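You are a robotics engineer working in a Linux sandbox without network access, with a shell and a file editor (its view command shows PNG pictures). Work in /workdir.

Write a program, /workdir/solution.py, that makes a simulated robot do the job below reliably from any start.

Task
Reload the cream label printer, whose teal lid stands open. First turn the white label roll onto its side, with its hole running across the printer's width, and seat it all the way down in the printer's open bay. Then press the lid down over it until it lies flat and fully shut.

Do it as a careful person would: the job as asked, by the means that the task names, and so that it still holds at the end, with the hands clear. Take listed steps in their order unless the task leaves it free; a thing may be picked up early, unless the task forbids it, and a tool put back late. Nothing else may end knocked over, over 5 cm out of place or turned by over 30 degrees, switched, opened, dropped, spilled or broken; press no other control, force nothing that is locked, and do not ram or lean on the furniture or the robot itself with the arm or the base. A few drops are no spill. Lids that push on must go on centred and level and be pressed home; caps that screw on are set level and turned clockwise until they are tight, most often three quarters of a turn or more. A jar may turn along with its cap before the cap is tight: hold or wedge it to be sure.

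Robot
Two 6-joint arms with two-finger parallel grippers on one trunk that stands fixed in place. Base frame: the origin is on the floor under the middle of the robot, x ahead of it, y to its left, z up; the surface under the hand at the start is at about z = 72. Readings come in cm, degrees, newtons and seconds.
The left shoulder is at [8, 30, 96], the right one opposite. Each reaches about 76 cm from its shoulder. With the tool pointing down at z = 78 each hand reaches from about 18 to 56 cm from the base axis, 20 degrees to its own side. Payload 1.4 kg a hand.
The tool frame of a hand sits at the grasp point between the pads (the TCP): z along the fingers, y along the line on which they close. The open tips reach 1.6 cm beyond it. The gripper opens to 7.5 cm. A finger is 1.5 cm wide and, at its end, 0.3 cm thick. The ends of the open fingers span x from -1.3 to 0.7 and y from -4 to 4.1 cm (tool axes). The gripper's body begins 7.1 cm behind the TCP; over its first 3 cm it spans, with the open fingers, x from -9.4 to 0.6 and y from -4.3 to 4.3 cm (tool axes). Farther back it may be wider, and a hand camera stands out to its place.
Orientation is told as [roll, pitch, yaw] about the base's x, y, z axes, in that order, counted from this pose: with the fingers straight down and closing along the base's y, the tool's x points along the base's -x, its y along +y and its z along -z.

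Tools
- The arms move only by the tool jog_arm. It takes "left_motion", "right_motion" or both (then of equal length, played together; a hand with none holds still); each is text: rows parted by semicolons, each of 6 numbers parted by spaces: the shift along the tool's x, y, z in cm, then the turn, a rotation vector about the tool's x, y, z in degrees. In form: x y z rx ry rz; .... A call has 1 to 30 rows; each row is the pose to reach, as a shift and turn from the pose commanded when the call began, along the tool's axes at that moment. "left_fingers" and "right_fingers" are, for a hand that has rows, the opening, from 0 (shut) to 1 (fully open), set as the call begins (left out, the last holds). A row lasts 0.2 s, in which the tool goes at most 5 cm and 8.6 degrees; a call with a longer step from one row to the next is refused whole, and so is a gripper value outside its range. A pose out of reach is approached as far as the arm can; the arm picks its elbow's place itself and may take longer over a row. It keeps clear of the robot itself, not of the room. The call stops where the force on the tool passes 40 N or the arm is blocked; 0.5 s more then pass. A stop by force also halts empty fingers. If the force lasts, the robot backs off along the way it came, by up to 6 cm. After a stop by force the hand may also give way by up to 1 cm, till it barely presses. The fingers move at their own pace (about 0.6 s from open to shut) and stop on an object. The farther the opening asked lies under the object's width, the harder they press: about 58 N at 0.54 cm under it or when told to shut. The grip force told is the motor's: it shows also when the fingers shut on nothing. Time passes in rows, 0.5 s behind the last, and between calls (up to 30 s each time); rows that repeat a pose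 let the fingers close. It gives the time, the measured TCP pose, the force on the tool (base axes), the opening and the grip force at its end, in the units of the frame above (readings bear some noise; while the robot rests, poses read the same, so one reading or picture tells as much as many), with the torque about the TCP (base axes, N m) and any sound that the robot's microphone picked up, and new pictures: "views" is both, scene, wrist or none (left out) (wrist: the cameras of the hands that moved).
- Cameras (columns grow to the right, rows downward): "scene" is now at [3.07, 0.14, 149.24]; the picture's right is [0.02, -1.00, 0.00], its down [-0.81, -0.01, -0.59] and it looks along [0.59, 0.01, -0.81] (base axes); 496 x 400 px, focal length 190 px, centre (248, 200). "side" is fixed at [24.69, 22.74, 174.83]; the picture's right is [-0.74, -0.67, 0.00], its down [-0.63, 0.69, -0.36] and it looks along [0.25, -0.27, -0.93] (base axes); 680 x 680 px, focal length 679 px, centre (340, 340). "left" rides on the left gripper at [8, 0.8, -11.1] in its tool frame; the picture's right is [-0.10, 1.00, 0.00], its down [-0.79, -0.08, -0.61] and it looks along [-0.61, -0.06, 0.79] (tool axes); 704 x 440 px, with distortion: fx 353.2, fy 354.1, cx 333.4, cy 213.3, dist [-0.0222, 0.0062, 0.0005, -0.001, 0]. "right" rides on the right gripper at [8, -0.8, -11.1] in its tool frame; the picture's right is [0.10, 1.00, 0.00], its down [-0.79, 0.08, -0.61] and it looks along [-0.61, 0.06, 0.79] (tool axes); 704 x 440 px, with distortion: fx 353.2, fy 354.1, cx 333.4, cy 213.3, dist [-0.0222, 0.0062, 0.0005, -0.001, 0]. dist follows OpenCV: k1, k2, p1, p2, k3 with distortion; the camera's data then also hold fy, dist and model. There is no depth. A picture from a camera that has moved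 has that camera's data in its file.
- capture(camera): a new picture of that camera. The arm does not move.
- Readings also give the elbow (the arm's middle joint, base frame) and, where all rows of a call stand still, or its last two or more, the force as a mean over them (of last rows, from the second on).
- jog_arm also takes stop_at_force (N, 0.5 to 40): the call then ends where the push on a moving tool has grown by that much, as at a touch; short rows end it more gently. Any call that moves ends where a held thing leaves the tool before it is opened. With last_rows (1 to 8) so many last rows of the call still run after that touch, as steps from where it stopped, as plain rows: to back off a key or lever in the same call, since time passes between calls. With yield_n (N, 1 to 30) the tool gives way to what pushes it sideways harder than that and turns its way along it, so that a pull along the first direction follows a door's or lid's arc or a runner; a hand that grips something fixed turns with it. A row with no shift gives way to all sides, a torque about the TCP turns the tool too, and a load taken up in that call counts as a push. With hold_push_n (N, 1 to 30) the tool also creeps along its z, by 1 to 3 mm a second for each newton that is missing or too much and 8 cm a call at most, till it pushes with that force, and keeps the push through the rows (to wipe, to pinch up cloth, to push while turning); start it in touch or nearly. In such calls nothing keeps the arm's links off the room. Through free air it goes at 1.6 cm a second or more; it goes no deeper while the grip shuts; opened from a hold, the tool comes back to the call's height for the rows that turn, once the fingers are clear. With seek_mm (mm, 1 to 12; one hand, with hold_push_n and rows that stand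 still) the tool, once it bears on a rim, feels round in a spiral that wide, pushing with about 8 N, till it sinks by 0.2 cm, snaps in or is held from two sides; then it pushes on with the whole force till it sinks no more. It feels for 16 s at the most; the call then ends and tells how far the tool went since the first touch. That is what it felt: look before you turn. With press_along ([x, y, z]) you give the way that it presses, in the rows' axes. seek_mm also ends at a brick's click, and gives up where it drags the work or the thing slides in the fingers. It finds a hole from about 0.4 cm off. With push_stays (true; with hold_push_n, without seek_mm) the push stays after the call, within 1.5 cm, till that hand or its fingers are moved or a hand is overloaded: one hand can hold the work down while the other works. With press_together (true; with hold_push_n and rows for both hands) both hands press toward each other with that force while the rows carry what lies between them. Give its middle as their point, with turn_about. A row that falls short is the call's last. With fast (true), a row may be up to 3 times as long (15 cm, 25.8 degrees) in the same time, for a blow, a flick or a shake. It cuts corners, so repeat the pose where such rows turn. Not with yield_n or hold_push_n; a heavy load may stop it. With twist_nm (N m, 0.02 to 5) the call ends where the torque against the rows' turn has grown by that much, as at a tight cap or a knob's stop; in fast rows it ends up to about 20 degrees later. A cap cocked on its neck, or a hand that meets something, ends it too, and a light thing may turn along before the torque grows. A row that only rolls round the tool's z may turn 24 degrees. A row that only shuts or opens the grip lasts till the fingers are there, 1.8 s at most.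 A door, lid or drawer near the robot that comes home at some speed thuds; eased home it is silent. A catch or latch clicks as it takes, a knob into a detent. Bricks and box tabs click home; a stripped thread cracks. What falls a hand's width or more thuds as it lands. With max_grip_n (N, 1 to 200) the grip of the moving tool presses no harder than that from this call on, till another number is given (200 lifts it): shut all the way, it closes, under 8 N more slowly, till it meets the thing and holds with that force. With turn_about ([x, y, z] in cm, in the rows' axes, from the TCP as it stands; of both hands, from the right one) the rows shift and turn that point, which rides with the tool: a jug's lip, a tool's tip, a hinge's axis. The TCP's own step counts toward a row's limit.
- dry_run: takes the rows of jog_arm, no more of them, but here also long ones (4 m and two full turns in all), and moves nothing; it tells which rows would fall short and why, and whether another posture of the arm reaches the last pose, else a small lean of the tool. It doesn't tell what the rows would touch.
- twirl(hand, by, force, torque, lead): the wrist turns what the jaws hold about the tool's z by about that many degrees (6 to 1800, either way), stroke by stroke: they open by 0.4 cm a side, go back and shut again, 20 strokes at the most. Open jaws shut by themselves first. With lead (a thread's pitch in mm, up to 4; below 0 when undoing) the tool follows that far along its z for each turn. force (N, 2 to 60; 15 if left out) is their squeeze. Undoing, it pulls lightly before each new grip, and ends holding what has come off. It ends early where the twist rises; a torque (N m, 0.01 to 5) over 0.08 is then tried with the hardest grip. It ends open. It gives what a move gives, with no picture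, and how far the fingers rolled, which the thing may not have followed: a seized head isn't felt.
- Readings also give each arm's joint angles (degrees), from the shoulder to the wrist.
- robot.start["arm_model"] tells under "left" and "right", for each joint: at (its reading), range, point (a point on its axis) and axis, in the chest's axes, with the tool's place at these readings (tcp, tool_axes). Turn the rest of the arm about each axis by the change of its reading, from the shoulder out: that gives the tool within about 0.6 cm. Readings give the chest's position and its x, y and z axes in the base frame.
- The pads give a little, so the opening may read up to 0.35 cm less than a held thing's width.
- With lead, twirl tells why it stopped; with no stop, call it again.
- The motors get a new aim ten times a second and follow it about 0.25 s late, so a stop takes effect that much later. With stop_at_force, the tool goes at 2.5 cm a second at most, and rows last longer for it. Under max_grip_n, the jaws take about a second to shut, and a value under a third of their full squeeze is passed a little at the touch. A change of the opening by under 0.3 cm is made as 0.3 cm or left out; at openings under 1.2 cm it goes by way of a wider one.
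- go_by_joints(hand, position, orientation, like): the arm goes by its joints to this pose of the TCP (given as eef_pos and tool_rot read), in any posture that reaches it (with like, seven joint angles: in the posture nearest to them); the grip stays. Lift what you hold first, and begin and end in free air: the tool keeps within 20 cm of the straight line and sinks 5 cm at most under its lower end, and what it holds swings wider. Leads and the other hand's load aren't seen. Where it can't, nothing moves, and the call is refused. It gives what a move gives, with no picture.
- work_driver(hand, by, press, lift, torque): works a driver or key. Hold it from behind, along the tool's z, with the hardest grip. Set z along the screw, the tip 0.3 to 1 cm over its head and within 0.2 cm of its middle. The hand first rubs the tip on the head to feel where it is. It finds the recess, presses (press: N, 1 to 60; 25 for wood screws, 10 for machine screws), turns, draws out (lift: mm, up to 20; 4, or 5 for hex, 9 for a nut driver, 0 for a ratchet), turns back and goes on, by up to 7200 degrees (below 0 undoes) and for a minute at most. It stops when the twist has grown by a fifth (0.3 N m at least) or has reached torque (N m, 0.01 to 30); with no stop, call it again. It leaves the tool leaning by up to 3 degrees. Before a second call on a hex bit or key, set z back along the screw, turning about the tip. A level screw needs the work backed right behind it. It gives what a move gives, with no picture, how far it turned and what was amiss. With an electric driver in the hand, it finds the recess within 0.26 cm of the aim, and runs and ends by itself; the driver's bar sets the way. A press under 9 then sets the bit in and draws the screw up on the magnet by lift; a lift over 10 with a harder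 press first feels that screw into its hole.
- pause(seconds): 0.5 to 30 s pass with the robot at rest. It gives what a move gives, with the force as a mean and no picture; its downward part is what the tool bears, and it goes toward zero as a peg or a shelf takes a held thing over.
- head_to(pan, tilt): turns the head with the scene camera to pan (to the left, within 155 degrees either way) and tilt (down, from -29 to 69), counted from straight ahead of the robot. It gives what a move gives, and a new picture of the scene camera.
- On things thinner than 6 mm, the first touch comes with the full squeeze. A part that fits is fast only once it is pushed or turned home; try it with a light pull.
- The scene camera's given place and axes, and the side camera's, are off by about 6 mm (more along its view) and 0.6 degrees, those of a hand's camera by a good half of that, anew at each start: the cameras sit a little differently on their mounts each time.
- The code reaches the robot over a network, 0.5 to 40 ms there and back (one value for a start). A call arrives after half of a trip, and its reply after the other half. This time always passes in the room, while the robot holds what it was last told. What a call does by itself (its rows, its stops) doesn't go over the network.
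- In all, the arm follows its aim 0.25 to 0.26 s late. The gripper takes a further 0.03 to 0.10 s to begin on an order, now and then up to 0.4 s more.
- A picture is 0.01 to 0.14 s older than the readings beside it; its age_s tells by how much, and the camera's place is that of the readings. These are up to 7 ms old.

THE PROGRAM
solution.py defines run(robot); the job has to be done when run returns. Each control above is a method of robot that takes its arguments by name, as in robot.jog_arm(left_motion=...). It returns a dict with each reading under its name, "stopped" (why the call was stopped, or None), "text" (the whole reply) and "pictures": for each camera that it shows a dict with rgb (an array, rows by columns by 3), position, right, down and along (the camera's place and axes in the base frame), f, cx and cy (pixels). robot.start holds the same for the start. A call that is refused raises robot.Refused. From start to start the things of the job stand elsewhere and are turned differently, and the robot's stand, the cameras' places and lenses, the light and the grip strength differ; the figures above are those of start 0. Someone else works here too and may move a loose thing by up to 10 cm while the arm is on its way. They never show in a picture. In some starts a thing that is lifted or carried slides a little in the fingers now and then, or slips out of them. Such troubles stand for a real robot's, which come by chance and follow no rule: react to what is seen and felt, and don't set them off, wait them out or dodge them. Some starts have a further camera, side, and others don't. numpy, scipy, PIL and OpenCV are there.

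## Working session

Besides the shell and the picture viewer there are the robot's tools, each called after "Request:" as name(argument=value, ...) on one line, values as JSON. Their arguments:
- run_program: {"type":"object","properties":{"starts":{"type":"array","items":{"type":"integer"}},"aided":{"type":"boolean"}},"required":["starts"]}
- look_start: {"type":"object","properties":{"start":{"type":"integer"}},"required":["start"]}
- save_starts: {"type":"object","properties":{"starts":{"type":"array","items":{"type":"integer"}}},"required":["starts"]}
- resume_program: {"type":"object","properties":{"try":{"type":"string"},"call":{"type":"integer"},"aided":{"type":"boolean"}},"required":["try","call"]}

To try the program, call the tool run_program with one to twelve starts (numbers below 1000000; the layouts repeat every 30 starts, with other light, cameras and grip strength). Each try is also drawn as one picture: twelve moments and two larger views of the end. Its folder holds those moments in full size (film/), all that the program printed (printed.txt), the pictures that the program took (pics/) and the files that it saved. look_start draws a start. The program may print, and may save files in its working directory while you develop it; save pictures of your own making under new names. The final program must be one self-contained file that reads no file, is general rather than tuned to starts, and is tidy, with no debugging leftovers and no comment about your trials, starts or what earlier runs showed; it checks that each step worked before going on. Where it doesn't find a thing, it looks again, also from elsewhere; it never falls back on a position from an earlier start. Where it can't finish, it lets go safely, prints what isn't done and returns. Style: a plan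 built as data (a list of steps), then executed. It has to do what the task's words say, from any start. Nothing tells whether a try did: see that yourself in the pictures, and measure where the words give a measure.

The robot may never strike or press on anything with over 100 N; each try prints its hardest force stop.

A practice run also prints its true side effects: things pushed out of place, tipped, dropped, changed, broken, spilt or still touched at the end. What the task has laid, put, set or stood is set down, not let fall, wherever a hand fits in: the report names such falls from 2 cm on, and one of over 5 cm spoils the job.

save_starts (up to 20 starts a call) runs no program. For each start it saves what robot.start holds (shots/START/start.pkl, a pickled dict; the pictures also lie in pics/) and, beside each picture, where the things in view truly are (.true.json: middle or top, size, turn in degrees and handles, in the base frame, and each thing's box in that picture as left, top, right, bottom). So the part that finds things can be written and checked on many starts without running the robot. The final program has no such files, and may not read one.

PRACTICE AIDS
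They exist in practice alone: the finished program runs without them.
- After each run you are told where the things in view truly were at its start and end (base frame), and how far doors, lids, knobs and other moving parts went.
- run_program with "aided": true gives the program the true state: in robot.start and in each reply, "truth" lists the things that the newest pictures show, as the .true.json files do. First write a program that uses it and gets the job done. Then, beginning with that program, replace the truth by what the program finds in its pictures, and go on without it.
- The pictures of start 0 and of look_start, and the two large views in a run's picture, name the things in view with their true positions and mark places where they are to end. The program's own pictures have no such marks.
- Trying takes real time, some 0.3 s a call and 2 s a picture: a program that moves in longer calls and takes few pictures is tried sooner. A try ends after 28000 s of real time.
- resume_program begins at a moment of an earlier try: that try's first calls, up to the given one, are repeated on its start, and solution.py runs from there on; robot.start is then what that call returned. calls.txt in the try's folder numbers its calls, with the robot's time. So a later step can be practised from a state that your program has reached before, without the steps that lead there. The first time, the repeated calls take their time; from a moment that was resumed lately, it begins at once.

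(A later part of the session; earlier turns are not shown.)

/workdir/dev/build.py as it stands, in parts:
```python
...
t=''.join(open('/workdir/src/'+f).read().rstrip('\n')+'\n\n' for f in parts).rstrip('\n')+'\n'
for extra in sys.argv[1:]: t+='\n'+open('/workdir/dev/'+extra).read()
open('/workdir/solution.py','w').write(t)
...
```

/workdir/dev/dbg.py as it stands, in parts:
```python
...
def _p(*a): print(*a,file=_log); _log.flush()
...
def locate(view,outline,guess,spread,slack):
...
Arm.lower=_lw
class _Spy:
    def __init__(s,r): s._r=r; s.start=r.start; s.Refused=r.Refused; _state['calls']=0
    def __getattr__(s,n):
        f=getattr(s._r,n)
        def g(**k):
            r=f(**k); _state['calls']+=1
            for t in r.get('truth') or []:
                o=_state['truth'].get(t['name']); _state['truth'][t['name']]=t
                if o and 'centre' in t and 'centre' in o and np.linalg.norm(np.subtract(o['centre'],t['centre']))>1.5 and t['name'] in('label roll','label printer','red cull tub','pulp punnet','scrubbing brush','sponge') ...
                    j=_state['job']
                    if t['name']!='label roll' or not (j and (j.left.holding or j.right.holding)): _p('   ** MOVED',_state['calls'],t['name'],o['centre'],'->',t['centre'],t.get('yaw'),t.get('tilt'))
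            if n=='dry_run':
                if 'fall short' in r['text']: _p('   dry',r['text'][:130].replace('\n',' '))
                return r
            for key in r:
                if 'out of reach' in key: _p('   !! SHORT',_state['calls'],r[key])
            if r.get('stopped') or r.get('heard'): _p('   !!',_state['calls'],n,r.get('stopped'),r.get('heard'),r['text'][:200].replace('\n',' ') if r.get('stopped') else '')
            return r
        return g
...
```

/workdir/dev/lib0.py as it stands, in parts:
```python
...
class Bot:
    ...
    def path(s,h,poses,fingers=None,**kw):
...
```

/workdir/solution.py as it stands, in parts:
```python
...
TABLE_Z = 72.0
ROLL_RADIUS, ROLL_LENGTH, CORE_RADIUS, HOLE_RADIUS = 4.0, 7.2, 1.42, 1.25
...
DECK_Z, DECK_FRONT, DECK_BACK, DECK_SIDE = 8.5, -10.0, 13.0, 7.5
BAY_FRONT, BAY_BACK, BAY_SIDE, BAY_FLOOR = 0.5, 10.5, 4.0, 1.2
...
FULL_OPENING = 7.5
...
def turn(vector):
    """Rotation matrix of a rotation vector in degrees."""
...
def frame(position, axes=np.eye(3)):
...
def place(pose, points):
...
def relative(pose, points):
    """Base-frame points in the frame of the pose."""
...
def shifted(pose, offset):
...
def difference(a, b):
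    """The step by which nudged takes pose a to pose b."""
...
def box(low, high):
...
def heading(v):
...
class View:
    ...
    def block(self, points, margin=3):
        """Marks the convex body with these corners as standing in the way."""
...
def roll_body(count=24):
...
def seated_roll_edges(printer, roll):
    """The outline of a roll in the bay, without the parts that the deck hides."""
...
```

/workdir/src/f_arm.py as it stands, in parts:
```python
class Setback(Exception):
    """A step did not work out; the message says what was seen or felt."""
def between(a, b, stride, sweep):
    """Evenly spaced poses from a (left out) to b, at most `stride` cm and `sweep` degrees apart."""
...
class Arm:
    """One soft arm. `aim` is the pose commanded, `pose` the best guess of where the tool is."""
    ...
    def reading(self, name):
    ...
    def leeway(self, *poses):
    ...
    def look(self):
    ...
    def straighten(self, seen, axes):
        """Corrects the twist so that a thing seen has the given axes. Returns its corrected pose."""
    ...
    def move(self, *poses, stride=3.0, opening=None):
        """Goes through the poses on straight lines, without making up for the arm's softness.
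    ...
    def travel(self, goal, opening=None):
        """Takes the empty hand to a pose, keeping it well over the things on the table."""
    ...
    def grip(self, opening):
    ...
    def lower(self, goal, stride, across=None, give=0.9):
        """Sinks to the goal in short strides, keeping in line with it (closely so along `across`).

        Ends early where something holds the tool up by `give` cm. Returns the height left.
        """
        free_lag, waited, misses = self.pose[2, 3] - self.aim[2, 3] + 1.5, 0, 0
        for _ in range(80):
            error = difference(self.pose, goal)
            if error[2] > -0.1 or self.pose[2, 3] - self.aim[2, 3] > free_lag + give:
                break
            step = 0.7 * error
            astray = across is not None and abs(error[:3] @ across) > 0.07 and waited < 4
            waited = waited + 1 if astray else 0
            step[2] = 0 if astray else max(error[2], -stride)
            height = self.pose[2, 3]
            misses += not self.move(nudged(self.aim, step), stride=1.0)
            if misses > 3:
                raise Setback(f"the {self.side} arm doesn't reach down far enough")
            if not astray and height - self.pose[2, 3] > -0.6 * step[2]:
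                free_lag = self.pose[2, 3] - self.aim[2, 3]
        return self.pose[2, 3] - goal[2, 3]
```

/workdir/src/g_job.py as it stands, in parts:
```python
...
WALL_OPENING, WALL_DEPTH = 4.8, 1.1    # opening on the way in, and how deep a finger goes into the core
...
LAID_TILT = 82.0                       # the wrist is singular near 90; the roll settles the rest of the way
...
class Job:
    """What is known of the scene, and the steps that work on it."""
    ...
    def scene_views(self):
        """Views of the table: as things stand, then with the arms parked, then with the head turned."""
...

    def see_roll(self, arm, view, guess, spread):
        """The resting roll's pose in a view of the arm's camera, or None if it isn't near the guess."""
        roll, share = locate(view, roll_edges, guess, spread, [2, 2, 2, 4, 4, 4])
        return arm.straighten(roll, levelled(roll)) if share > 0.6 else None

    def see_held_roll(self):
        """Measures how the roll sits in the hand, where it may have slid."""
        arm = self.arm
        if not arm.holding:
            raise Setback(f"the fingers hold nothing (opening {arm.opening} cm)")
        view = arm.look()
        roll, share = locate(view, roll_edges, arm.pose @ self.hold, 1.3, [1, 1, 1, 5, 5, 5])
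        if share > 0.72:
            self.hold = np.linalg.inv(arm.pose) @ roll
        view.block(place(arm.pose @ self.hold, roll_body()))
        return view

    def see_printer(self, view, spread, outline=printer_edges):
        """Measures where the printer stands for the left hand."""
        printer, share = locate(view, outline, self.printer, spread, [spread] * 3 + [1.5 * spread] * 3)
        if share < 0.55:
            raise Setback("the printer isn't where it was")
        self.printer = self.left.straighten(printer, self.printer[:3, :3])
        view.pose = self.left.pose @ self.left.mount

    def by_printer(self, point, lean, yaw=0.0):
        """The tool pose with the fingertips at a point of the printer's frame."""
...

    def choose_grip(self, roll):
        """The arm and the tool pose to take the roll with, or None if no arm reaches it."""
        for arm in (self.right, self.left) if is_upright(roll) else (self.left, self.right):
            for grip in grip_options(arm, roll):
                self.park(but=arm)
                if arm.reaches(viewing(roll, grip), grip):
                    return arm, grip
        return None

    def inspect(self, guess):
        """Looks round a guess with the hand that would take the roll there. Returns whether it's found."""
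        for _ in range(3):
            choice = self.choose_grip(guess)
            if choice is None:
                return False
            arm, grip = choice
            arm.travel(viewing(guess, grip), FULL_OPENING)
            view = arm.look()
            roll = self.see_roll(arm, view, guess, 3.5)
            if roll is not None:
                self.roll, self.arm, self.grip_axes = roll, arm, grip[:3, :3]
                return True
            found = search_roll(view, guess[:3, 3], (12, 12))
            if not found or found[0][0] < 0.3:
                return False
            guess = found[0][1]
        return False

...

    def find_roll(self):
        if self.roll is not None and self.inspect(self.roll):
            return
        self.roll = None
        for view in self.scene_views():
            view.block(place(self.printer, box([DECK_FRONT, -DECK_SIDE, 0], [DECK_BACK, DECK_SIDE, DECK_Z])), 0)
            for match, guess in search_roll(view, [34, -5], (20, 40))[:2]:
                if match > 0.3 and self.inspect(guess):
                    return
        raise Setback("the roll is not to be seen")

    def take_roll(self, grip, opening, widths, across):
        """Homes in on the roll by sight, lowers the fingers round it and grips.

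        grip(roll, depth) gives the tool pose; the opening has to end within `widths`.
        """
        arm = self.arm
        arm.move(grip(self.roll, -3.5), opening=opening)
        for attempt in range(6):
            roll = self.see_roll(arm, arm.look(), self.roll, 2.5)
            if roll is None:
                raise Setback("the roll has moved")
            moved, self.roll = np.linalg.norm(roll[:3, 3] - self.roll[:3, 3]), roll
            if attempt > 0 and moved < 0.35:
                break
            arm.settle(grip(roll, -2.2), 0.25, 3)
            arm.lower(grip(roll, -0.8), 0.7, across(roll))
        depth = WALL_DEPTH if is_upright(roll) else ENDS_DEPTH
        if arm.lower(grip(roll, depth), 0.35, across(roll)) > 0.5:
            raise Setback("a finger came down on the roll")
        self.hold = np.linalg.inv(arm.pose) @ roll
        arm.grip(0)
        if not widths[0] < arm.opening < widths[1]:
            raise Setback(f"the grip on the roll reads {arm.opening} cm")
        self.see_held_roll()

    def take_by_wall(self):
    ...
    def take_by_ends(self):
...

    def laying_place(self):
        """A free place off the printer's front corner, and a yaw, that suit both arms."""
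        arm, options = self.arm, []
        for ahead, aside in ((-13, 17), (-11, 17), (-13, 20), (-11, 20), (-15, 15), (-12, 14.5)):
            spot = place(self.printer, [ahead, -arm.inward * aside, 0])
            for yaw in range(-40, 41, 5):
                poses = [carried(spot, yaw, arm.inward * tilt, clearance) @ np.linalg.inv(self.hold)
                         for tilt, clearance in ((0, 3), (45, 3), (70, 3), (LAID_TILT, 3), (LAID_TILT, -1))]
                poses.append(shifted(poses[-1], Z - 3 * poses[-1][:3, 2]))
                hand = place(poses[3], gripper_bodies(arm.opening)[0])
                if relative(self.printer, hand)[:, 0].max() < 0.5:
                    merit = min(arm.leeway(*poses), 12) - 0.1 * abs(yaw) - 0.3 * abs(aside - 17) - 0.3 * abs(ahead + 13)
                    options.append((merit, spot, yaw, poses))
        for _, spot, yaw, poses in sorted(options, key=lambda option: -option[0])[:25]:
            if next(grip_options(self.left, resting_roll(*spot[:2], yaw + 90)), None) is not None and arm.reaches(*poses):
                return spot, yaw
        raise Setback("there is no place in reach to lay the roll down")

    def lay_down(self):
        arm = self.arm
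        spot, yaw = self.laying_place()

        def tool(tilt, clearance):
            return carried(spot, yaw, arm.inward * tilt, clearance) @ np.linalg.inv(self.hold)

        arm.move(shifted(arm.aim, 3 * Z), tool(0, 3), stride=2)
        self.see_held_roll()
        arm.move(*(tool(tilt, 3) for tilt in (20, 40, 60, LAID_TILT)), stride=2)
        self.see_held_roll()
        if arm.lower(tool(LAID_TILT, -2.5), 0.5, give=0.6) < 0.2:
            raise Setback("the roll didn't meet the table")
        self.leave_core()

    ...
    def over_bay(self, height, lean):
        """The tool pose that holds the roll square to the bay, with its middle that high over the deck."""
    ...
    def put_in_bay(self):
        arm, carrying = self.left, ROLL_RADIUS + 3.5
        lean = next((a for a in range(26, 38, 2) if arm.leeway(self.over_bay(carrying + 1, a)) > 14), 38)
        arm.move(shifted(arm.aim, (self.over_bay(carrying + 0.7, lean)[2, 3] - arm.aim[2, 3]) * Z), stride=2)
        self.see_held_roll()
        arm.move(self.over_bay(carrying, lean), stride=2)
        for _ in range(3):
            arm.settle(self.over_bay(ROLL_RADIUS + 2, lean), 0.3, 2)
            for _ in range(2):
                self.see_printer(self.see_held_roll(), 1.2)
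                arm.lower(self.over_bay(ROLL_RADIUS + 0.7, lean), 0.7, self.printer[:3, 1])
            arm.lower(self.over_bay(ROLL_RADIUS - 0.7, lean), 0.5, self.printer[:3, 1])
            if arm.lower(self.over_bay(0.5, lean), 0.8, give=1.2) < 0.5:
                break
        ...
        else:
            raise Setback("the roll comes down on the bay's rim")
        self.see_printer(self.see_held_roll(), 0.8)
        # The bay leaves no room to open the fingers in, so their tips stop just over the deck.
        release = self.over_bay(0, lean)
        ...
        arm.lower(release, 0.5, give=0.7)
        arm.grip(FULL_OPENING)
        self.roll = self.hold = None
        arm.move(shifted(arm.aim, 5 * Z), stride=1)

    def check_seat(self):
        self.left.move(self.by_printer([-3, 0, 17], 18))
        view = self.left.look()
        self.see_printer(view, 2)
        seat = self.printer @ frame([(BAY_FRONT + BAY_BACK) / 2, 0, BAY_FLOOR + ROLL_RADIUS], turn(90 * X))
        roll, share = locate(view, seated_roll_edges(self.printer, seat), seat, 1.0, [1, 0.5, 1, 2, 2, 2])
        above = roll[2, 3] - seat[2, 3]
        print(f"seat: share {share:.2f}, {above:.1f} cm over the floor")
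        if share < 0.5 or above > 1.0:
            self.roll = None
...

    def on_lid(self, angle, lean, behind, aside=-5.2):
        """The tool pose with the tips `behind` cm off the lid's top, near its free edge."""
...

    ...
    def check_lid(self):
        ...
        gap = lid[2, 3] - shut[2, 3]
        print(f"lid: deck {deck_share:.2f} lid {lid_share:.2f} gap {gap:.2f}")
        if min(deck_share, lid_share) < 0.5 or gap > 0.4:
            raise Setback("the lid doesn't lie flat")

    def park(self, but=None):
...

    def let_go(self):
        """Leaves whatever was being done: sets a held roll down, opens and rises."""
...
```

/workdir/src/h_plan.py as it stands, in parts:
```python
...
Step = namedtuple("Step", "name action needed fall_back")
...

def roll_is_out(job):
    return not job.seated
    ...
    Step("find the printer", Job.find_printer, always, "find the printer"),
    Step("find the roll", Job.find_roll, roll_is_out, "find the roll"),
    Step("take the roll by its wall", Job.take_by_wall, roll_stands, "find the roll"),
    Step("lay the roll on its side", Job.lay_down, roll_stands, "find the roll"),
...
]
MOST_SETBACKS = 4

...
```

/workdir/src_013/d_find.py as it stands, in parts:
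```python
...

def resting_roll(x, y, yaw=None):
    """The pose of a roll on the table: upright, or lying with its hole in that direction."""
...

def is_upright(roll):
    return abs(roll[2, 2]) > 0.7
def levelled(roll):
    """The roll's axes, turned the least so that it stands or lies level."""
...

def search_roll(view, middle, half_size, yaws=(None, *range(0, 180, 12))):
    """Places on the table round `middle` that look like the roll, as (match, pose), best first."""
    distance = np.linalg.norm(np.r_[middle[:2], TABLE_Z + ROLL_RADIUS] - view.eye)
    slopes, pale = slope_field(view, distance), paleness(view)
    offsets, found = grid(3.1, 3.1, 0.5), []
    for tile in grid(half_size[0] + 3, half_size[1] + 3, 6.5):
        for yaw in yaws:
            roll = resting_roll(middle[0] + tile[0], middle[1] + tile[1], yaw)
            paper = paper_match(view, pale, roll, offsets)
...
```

```bash
cd /workdir && cat > dev/ed.py <<'EOF'
class Ed:
    def __init__(s,f): s.f='/workdir/src/'+f; s.t=open(s.f).read()
    def rep(s,a,b):
        assert s.t.count(a)==1,(a,s.t.count(a)); s.t=s.t.replace(a,b)
    def span(s,a,b,new):
        i=s.t.index(a); j=len(s.t) if b is None else s.t.index(b,i); s.t=s.t[:i]+new+s.t[j:]
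    def save(s): open(s.f,'w').write(s.t)
EOF
python3 - <<'EOF'
import sys; sys.path.insert(0,'/workdir/dev')
from ed import Ed
f=Ed('f_arm.py')
f.rep('''            if error[2] > -0.1 or self.pose[2, 3] - self.aim[2, 3] > free_lag + give:''','''            if error[2] > -0.1 or self.pose[2, 3] - self.aim[2, 3] > max(free_lag, -0.6) + give:''')
f.save()

d=Ed('d_find.py')
d.span('def resting_roll','def is_upright','''def resting_roll(x, y, yaw=None, ground=TABLE_Z):
    """The pose of a roll at rest: upright, or lying with its hole in that direction."""
    if yaw is None:
        return frame([x, y, ground + ROLL_LENGTH / 2])
    return frame([x, y, ground + ROLL_RADIUS], turn(yaw * Z) @ turn(90 * Y))


''')
d.span('def search_roll','    slopes, pale','''def search_roll(view, middle, half_size, ground=TABLE_Z):
    """Places round `middle` that look like the resting roll, as (match, pose), best first."""
    distance = np.linalg.norm(np.r_[middle[:2], ground + ROLL_RADIUS] - view.eye)
''')
d.rep('for yaw in yaws:','for yaw in (None, *range(0, 180, 12)):')
d.rep('middle[1] + tile[1], yaw)','middle[1] + tile[1], yaw, ground)')
d.save()

g=Ed('g_job.py')
g.span('    def see_roll','    def see_printer','''    def see_roll(self, arm, view, guess, spread):
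        """The resting roll's pose in a view of the arm's camera, or None if it isn't near the guess."""
        roll, share = locate(view, roll_edges, guess, spread, [2, 2, 2, 4, 4, 4])
        if share < 0.68:
            return None
        return roll if self.near_printer(roll[:3, 3], 2) else arm.straighten(roll, levelled(roll))

    def see_held_roll(self, least_share=0.72):
        """Measures how the roll sits in the hand, where it may have slid. Returns the view past it."""
        arm = self.arm
        if not arm.holding:
            raise Setback(f"the fingers hold nothing (opening {arm.opening} cm)")
        view = arm.look()
        roll, share = locate(view, roll_edges, arm.pose @ self.hold, 1.3, [1, 1, 1, 5, 5, 5])
        if share > least_share:
            self.hold = np.linalg.inv(arm.pose) @ roll
        view.block(place(arm.pose @ self.hold, roll_body()))
        return view

''')
g.rep('''    def choose_grip''','''    def near_printer(self, point, margin):
        x, y, _ = relative(self.printer, point)
        return x > DECK_FRONT - margin and abs(y) < DECK_SIDE + margin

    def table_candidates(self, view, middle, half_size):
        """Likely poses of the roll on the free part of the table, the best first."""
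        view.block(place(self.printer, box([DECK_FRONT, -DECK_SIDE, 0], [DECK_BACK, DECK_SIDE, DECK_Z])), 0)
        return [roll for match, roll in search_roll(view, middle, half_size)
                if match > 0.3 and relative(self.printer, roll[:3, 3])[0] < BAY_BACK
                and not self.near_printer(roll[:3, 3], 2)]

    def is_seated(self, view):
        seat = self.printer @ frame([(BAY_FRONT + BAY_BACK) / 2, 0, BAY_FLOOR + ROLL_RADIUS], turn(90 * X))
        roll, share = locate(view, seated_roll_edges(self.printer, seat), seat, 1.0, [1, 0.5, 1, 2, 2, 2])
        return share > 0.7 and roll[2, 3] - seat[2, 3] < 1.0

    def search_printer(self):
        """Looks for the roll in the bay and on the deck. Returns whether it's found."""
        self.park(but=self.left)
        self.left.travel(self.by_printer([-7, 0, 22], 18), FULL_OPENING)
        view = self.left.look()
        self.see_printer(view, 4, 0.4)
        self.seated = self.is_seated(view)
        if self.seated:
            return True
        found = search_roll(view, self.printer[:3, 3], (10, 6), self.printer[2, 3] + DECK_Z)
        return any(match > 0.3 and self.inspect(guess) for match, guess in found[:2])

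    def choose_grip''')
g.rep('''    def see_printer(self, view, spread, outline=printer_edges):''','''    def see_printer(self, view, spread, least_share=0.55):''')
g.rep('locate(view, outline, self.printer, spread','locate(view, printer_edges, self.printer, spread')
g.rep('if share < 0.55:','if share < least_share:')
g.rep('''            found = search_roll(view, guess[:3, 3], (12, 12))
            if not found or found[0][0] < 0.3:
                return False
            guess = found[0][1]
''','''            found = self.table_candidates(view, guess[:3, 3], (12, 12))
            if not found:
                return False
            guess = found[0]
''')
g.span('    def find_roll','    def take_roll','''    def find_roll(self):
        """Looks where the roll was last, then over the whole table, then on the printer."""
        last, self.roll = self.roll, None
        if last is not None and (self.search_printer() if self.near_printer(last[:3, 3], 2) else self.inspect(last)):
            return
        for view in self.scene_views():
            if any(self.inspect(guess) for guess in self.table_candidates(view, [34, -5], (20, 40))[:2]):
                return
        if not self.search_printer():
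            raise Setback("the roll is not to be seen")

    def check_lying(self):
        self.find_roll()
        if not self.seated and (is_upright(self.roll) or self.arm is not self.left):
            raise Setback("the roll doesn't lie within the left hand's reach")

''')
g.rep('''        self.hold = np.linalg.inv(arm.pose) @ roll
        arm.grip(0)
        if not widths[0] < arm.opening < widths[1]:
            raise Setback(f"the grip on the roll reads {arm.opening} cm")
''','''        arm.grip(0)
        if not widths[0] < arm.opening < widths[1]:
            raise Setback(f"the grip on the roll reads {arm.opening} cm")
        self.hold = np.linalg.inv(arm.pose) @ roll
''')
g.rep('''    def laying_place(self):''','''    def carry(self, goal):
        """Lifts the held roll and takes it to a tool pose: low, unless the printer is in the way."""
        arm, middle = self.arm, self.hold[:3, 3]
        high = any(self.near_printer(place(pose, middle), 5.5) for pose in [arm.pose, *between(arm.pose, goal, 2, 90)])
        height = (self.printer[2, 3] + DECK_Z + 4.2 if high else TABLE_Z + 2.6) + ROLL_RADIUS
        for pose in (arm.aim, goal):
            arm.move(shifted(pose, max(height - place(pose, middle)[2], 0) * Z), stride=2)
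            if high or pose is goal:
                self.see_held_roll()

    def set_aside(self):
        """Sets the held roll down off the printer's front corner, upright or lying as it was taken."""
        arm, taken = self.arm, self.roll @ np.linalg.inv(self.hold)
        spot = place(self.printer, [-11, -17, 0])
        if is_upright(self.roll):
            roll = frame(np.r_[spot[:2], TABLE_Z + ROLL_LENGTH / 2], self.roll[:3, :3])
        else:
            swing = turn((90 - heading(taken[:3, 1])) * Z)
            roll = frame(np.r_[spot[:2], TABLE_Z + ROLL_RADIUS], swing @ levelled(self.roll))
        self.carry(shifted(roll, 3 * Z) @ np.linalg.inv(self.hold))
        arm.lower(shifted(roll, -2.5 * Z) @ np.linalg.inv(self.hold), 0.6, give=0.6)
        self.roll, self.hold = roll, None
        self.withdraw(arm)

    def fetch_roll(self):
        self.take_by_ends()
        self.set_aside()

    def laying_place(self):''')
g.rep('''((0, 3), (45, 3), (70, 3), (LAID_TILT, 3), (LAID_TILT, -1))]
                poses.append(shifted(poses[-1], Z - 3 * poses[-1][:3, 2]))''','''((0, 3), (45, 3), (70, 3), (LAID_TILT, 3), (LAID_TILT + 2, -1))]
                poses.append(shifted(poses[-1], Z - 3 * poses[-1][:3, 2]))''')
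g.rep('''                    merit = min(arm.leeway(*poses), 12) - 0.1 * abs(yaw) - 0.3 * abs(aside - 17) - 0.3 * abs(ahead + 13)
                    options.append((merit, spot, yaw, poses))''','''                    awkward = 0.1 * abs(yaw) + 0.3 * abs(aside - 17) + 0.2 * abs(ahead + 13) + max(31 - spot[0], 0)
                    options.append((min(arm.leeway(*poses), 10) - awkward, spot, yaw, poses))''')
g.rep('''        arm.move(shifted(arm.aim, 3 * Z), tool(0, 3), stride=2)
        self.see_held_roll()
''','''        self.carry(tool(0, 3))
''')
g.rep('''        if arm.lower(tool(LAID_TILT, -2.5), 0.5, give=0.6) < 0.2:''','''        if arm.lower(frame(tool(LAID_TILT, -2.5)[:3, 3], arm.pose[:3, :3]), 0.5, give=0.6) < 0.2:''')
g.rep('''        arm.move(shifted(arm.aim, (self.over_bay(carrying + 0.7, lean)[2, 3] - arm.aim[2, 3]) * Z), stride=2)
        self.see_held_roll()
        arm.move(self.over_bay(carrying, lean), stride=2)
''','''        self.carry(self.over_bay(carrying, lean))
''')
g.rep('self.see_printer(self.see_held_roll(), 0.8)','self.see_printer(self.see_held_roll(0.9), 0.8)')
g.rep('''        arm.grip(FULL_OPENING)
        self.roll = self.hold = None
''','''        self.roll, self.hold = arm.pose @ self.hold, None
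        arm.grip(FULL_OPENING)
''')
g.span('    def check_seat','    def on_lid','''    def check_seat(self):
        self.left.move(self.by_printer([-3, 0, 17], 18))
        view = self.left.look()
        self.see_printer(view, 2)
        self.seated = self.is_seated(view)
        if not self.seated:
            raise Setback("the roll is not down in the bay")

''')
g.rep('''        print(f"lid: deck {deck_share:.2f} lid {lid_share:.2f} gap {gap:.2f}")
''','')
g.span('    def let_go',None,'''    def withdraw(self, arm):
        """Opens a hand that is down among the things, and draws it back and up."""
        if arm.reading("finger_force") > 10:
            arm.grip(FULL_OPENING if arm.opening > 4 else WALL_OPENING)
        arm.move(shifted(arm.aim, -3 * arm.pose[:3, 2] + 3 * Z), stride=1.5)

    def let_go(self):
        """Leaves whatever was being done: sets a held roll down, and gets the hands clear."""
        if self.hold is not None and self.arm.holding:
            with suppress(Setback, self.robot.Refused):
                self.set_aside()
                return
        if self.hold is not None:
            lost, self.hold = self.arm.pose @ self.hold, None
            self.roll = resting_roll(*lost[:2, 3], None if is_upright(lost) else heading(lost[:3, 2]))
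            self.readings.update(self.robot.pause(seconds=2))
        for arm in (self.left, self.right):
            if np.linalg.norm(arm.aim[:3, 3] - arm.parked[:3, 3]) > 1:
                with suppress(Setback, self.robot.Refused):
                    self.withdraw(arm)
''')
g.save()

h=Ed('h_plan.py')
h.rep('''def roll_is_out''','''def roll_lies_far(job):
    return not job.seated and not is_upright(job.roll) and job.arm is job.right


def roll_is_out''')
h.rep('''    Step("take the roll by its wall"''','''    Step("fetch the roll", Job.fetch_roll, roll_lies_far, "find the roll"),
    Step("take the roll by its wall"''')
h.rep('Job.find_roll, roll_is_out, "find the roll"),\n    Step("take the roll by its ends"','Job.check_lying, roll_is_out, "find the roll"),\n    Step("take the roll by its ends"')
h.rep('MOST_SETBACKS = 4','MOST_SETBACKS = 6')
h.save()

t=open('/workdir/dev/dbg.py').read()
t=t.replace("class _Spy:","""_lp=Job.laying_place
def _lpw(self):
    r=_lp(self); _p('   spot',relative(self.printer,r[0]),r[1]); return r
Job.laying_place=_lpw
_cg=Job.choose_grip
def _cgw(self,roll):
    r=_cg(self,roll); _p('   grip for',roll[:3,3],'up' if is_upright(roll) else heading(roll[:3,2]),r and (r[0].side,Rotation.from_matrix(r[1][:3,:3]@np.diag([-1,1,-1])).as_euler('xyz',degrees=True).round())); return r
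Job.choose_grip=_cgw
_jl=open('jog.txt','w'); _jog=Arm.jog
def _jw(self,aims,opening=None):
    try: return _jog(self,aims,opening)
    finally: print(_state['calls'],self.side,len(aims),self.pose[:3,3],'lag',difference(self.pose,self.aim),'F',self.reading('ft_force'),'w',self.opening,file=_jl,flush=True)
Arm.jog=_jw
_shr=Job.see_held_roll
def _shw(self,*a):
    h=self.hold.copy(); v=_shr(self,*a); d=difference(h,self.hold)
    if np.linalg.norm(d[:3])>0.3 or np.linalg.norm(d[3:])>6: _p('   ** slid',_state['calls'],d)
    return v
Job.see_held_roll=_shw
class _Spy:""")
open('/workdir/dev/dbg.py','w').write(t)
EOF
python3 dev/build.py dbg.py; python3 -m pyflakes solution.py 2>/dev/null | head
```

```text
1264 lines
```

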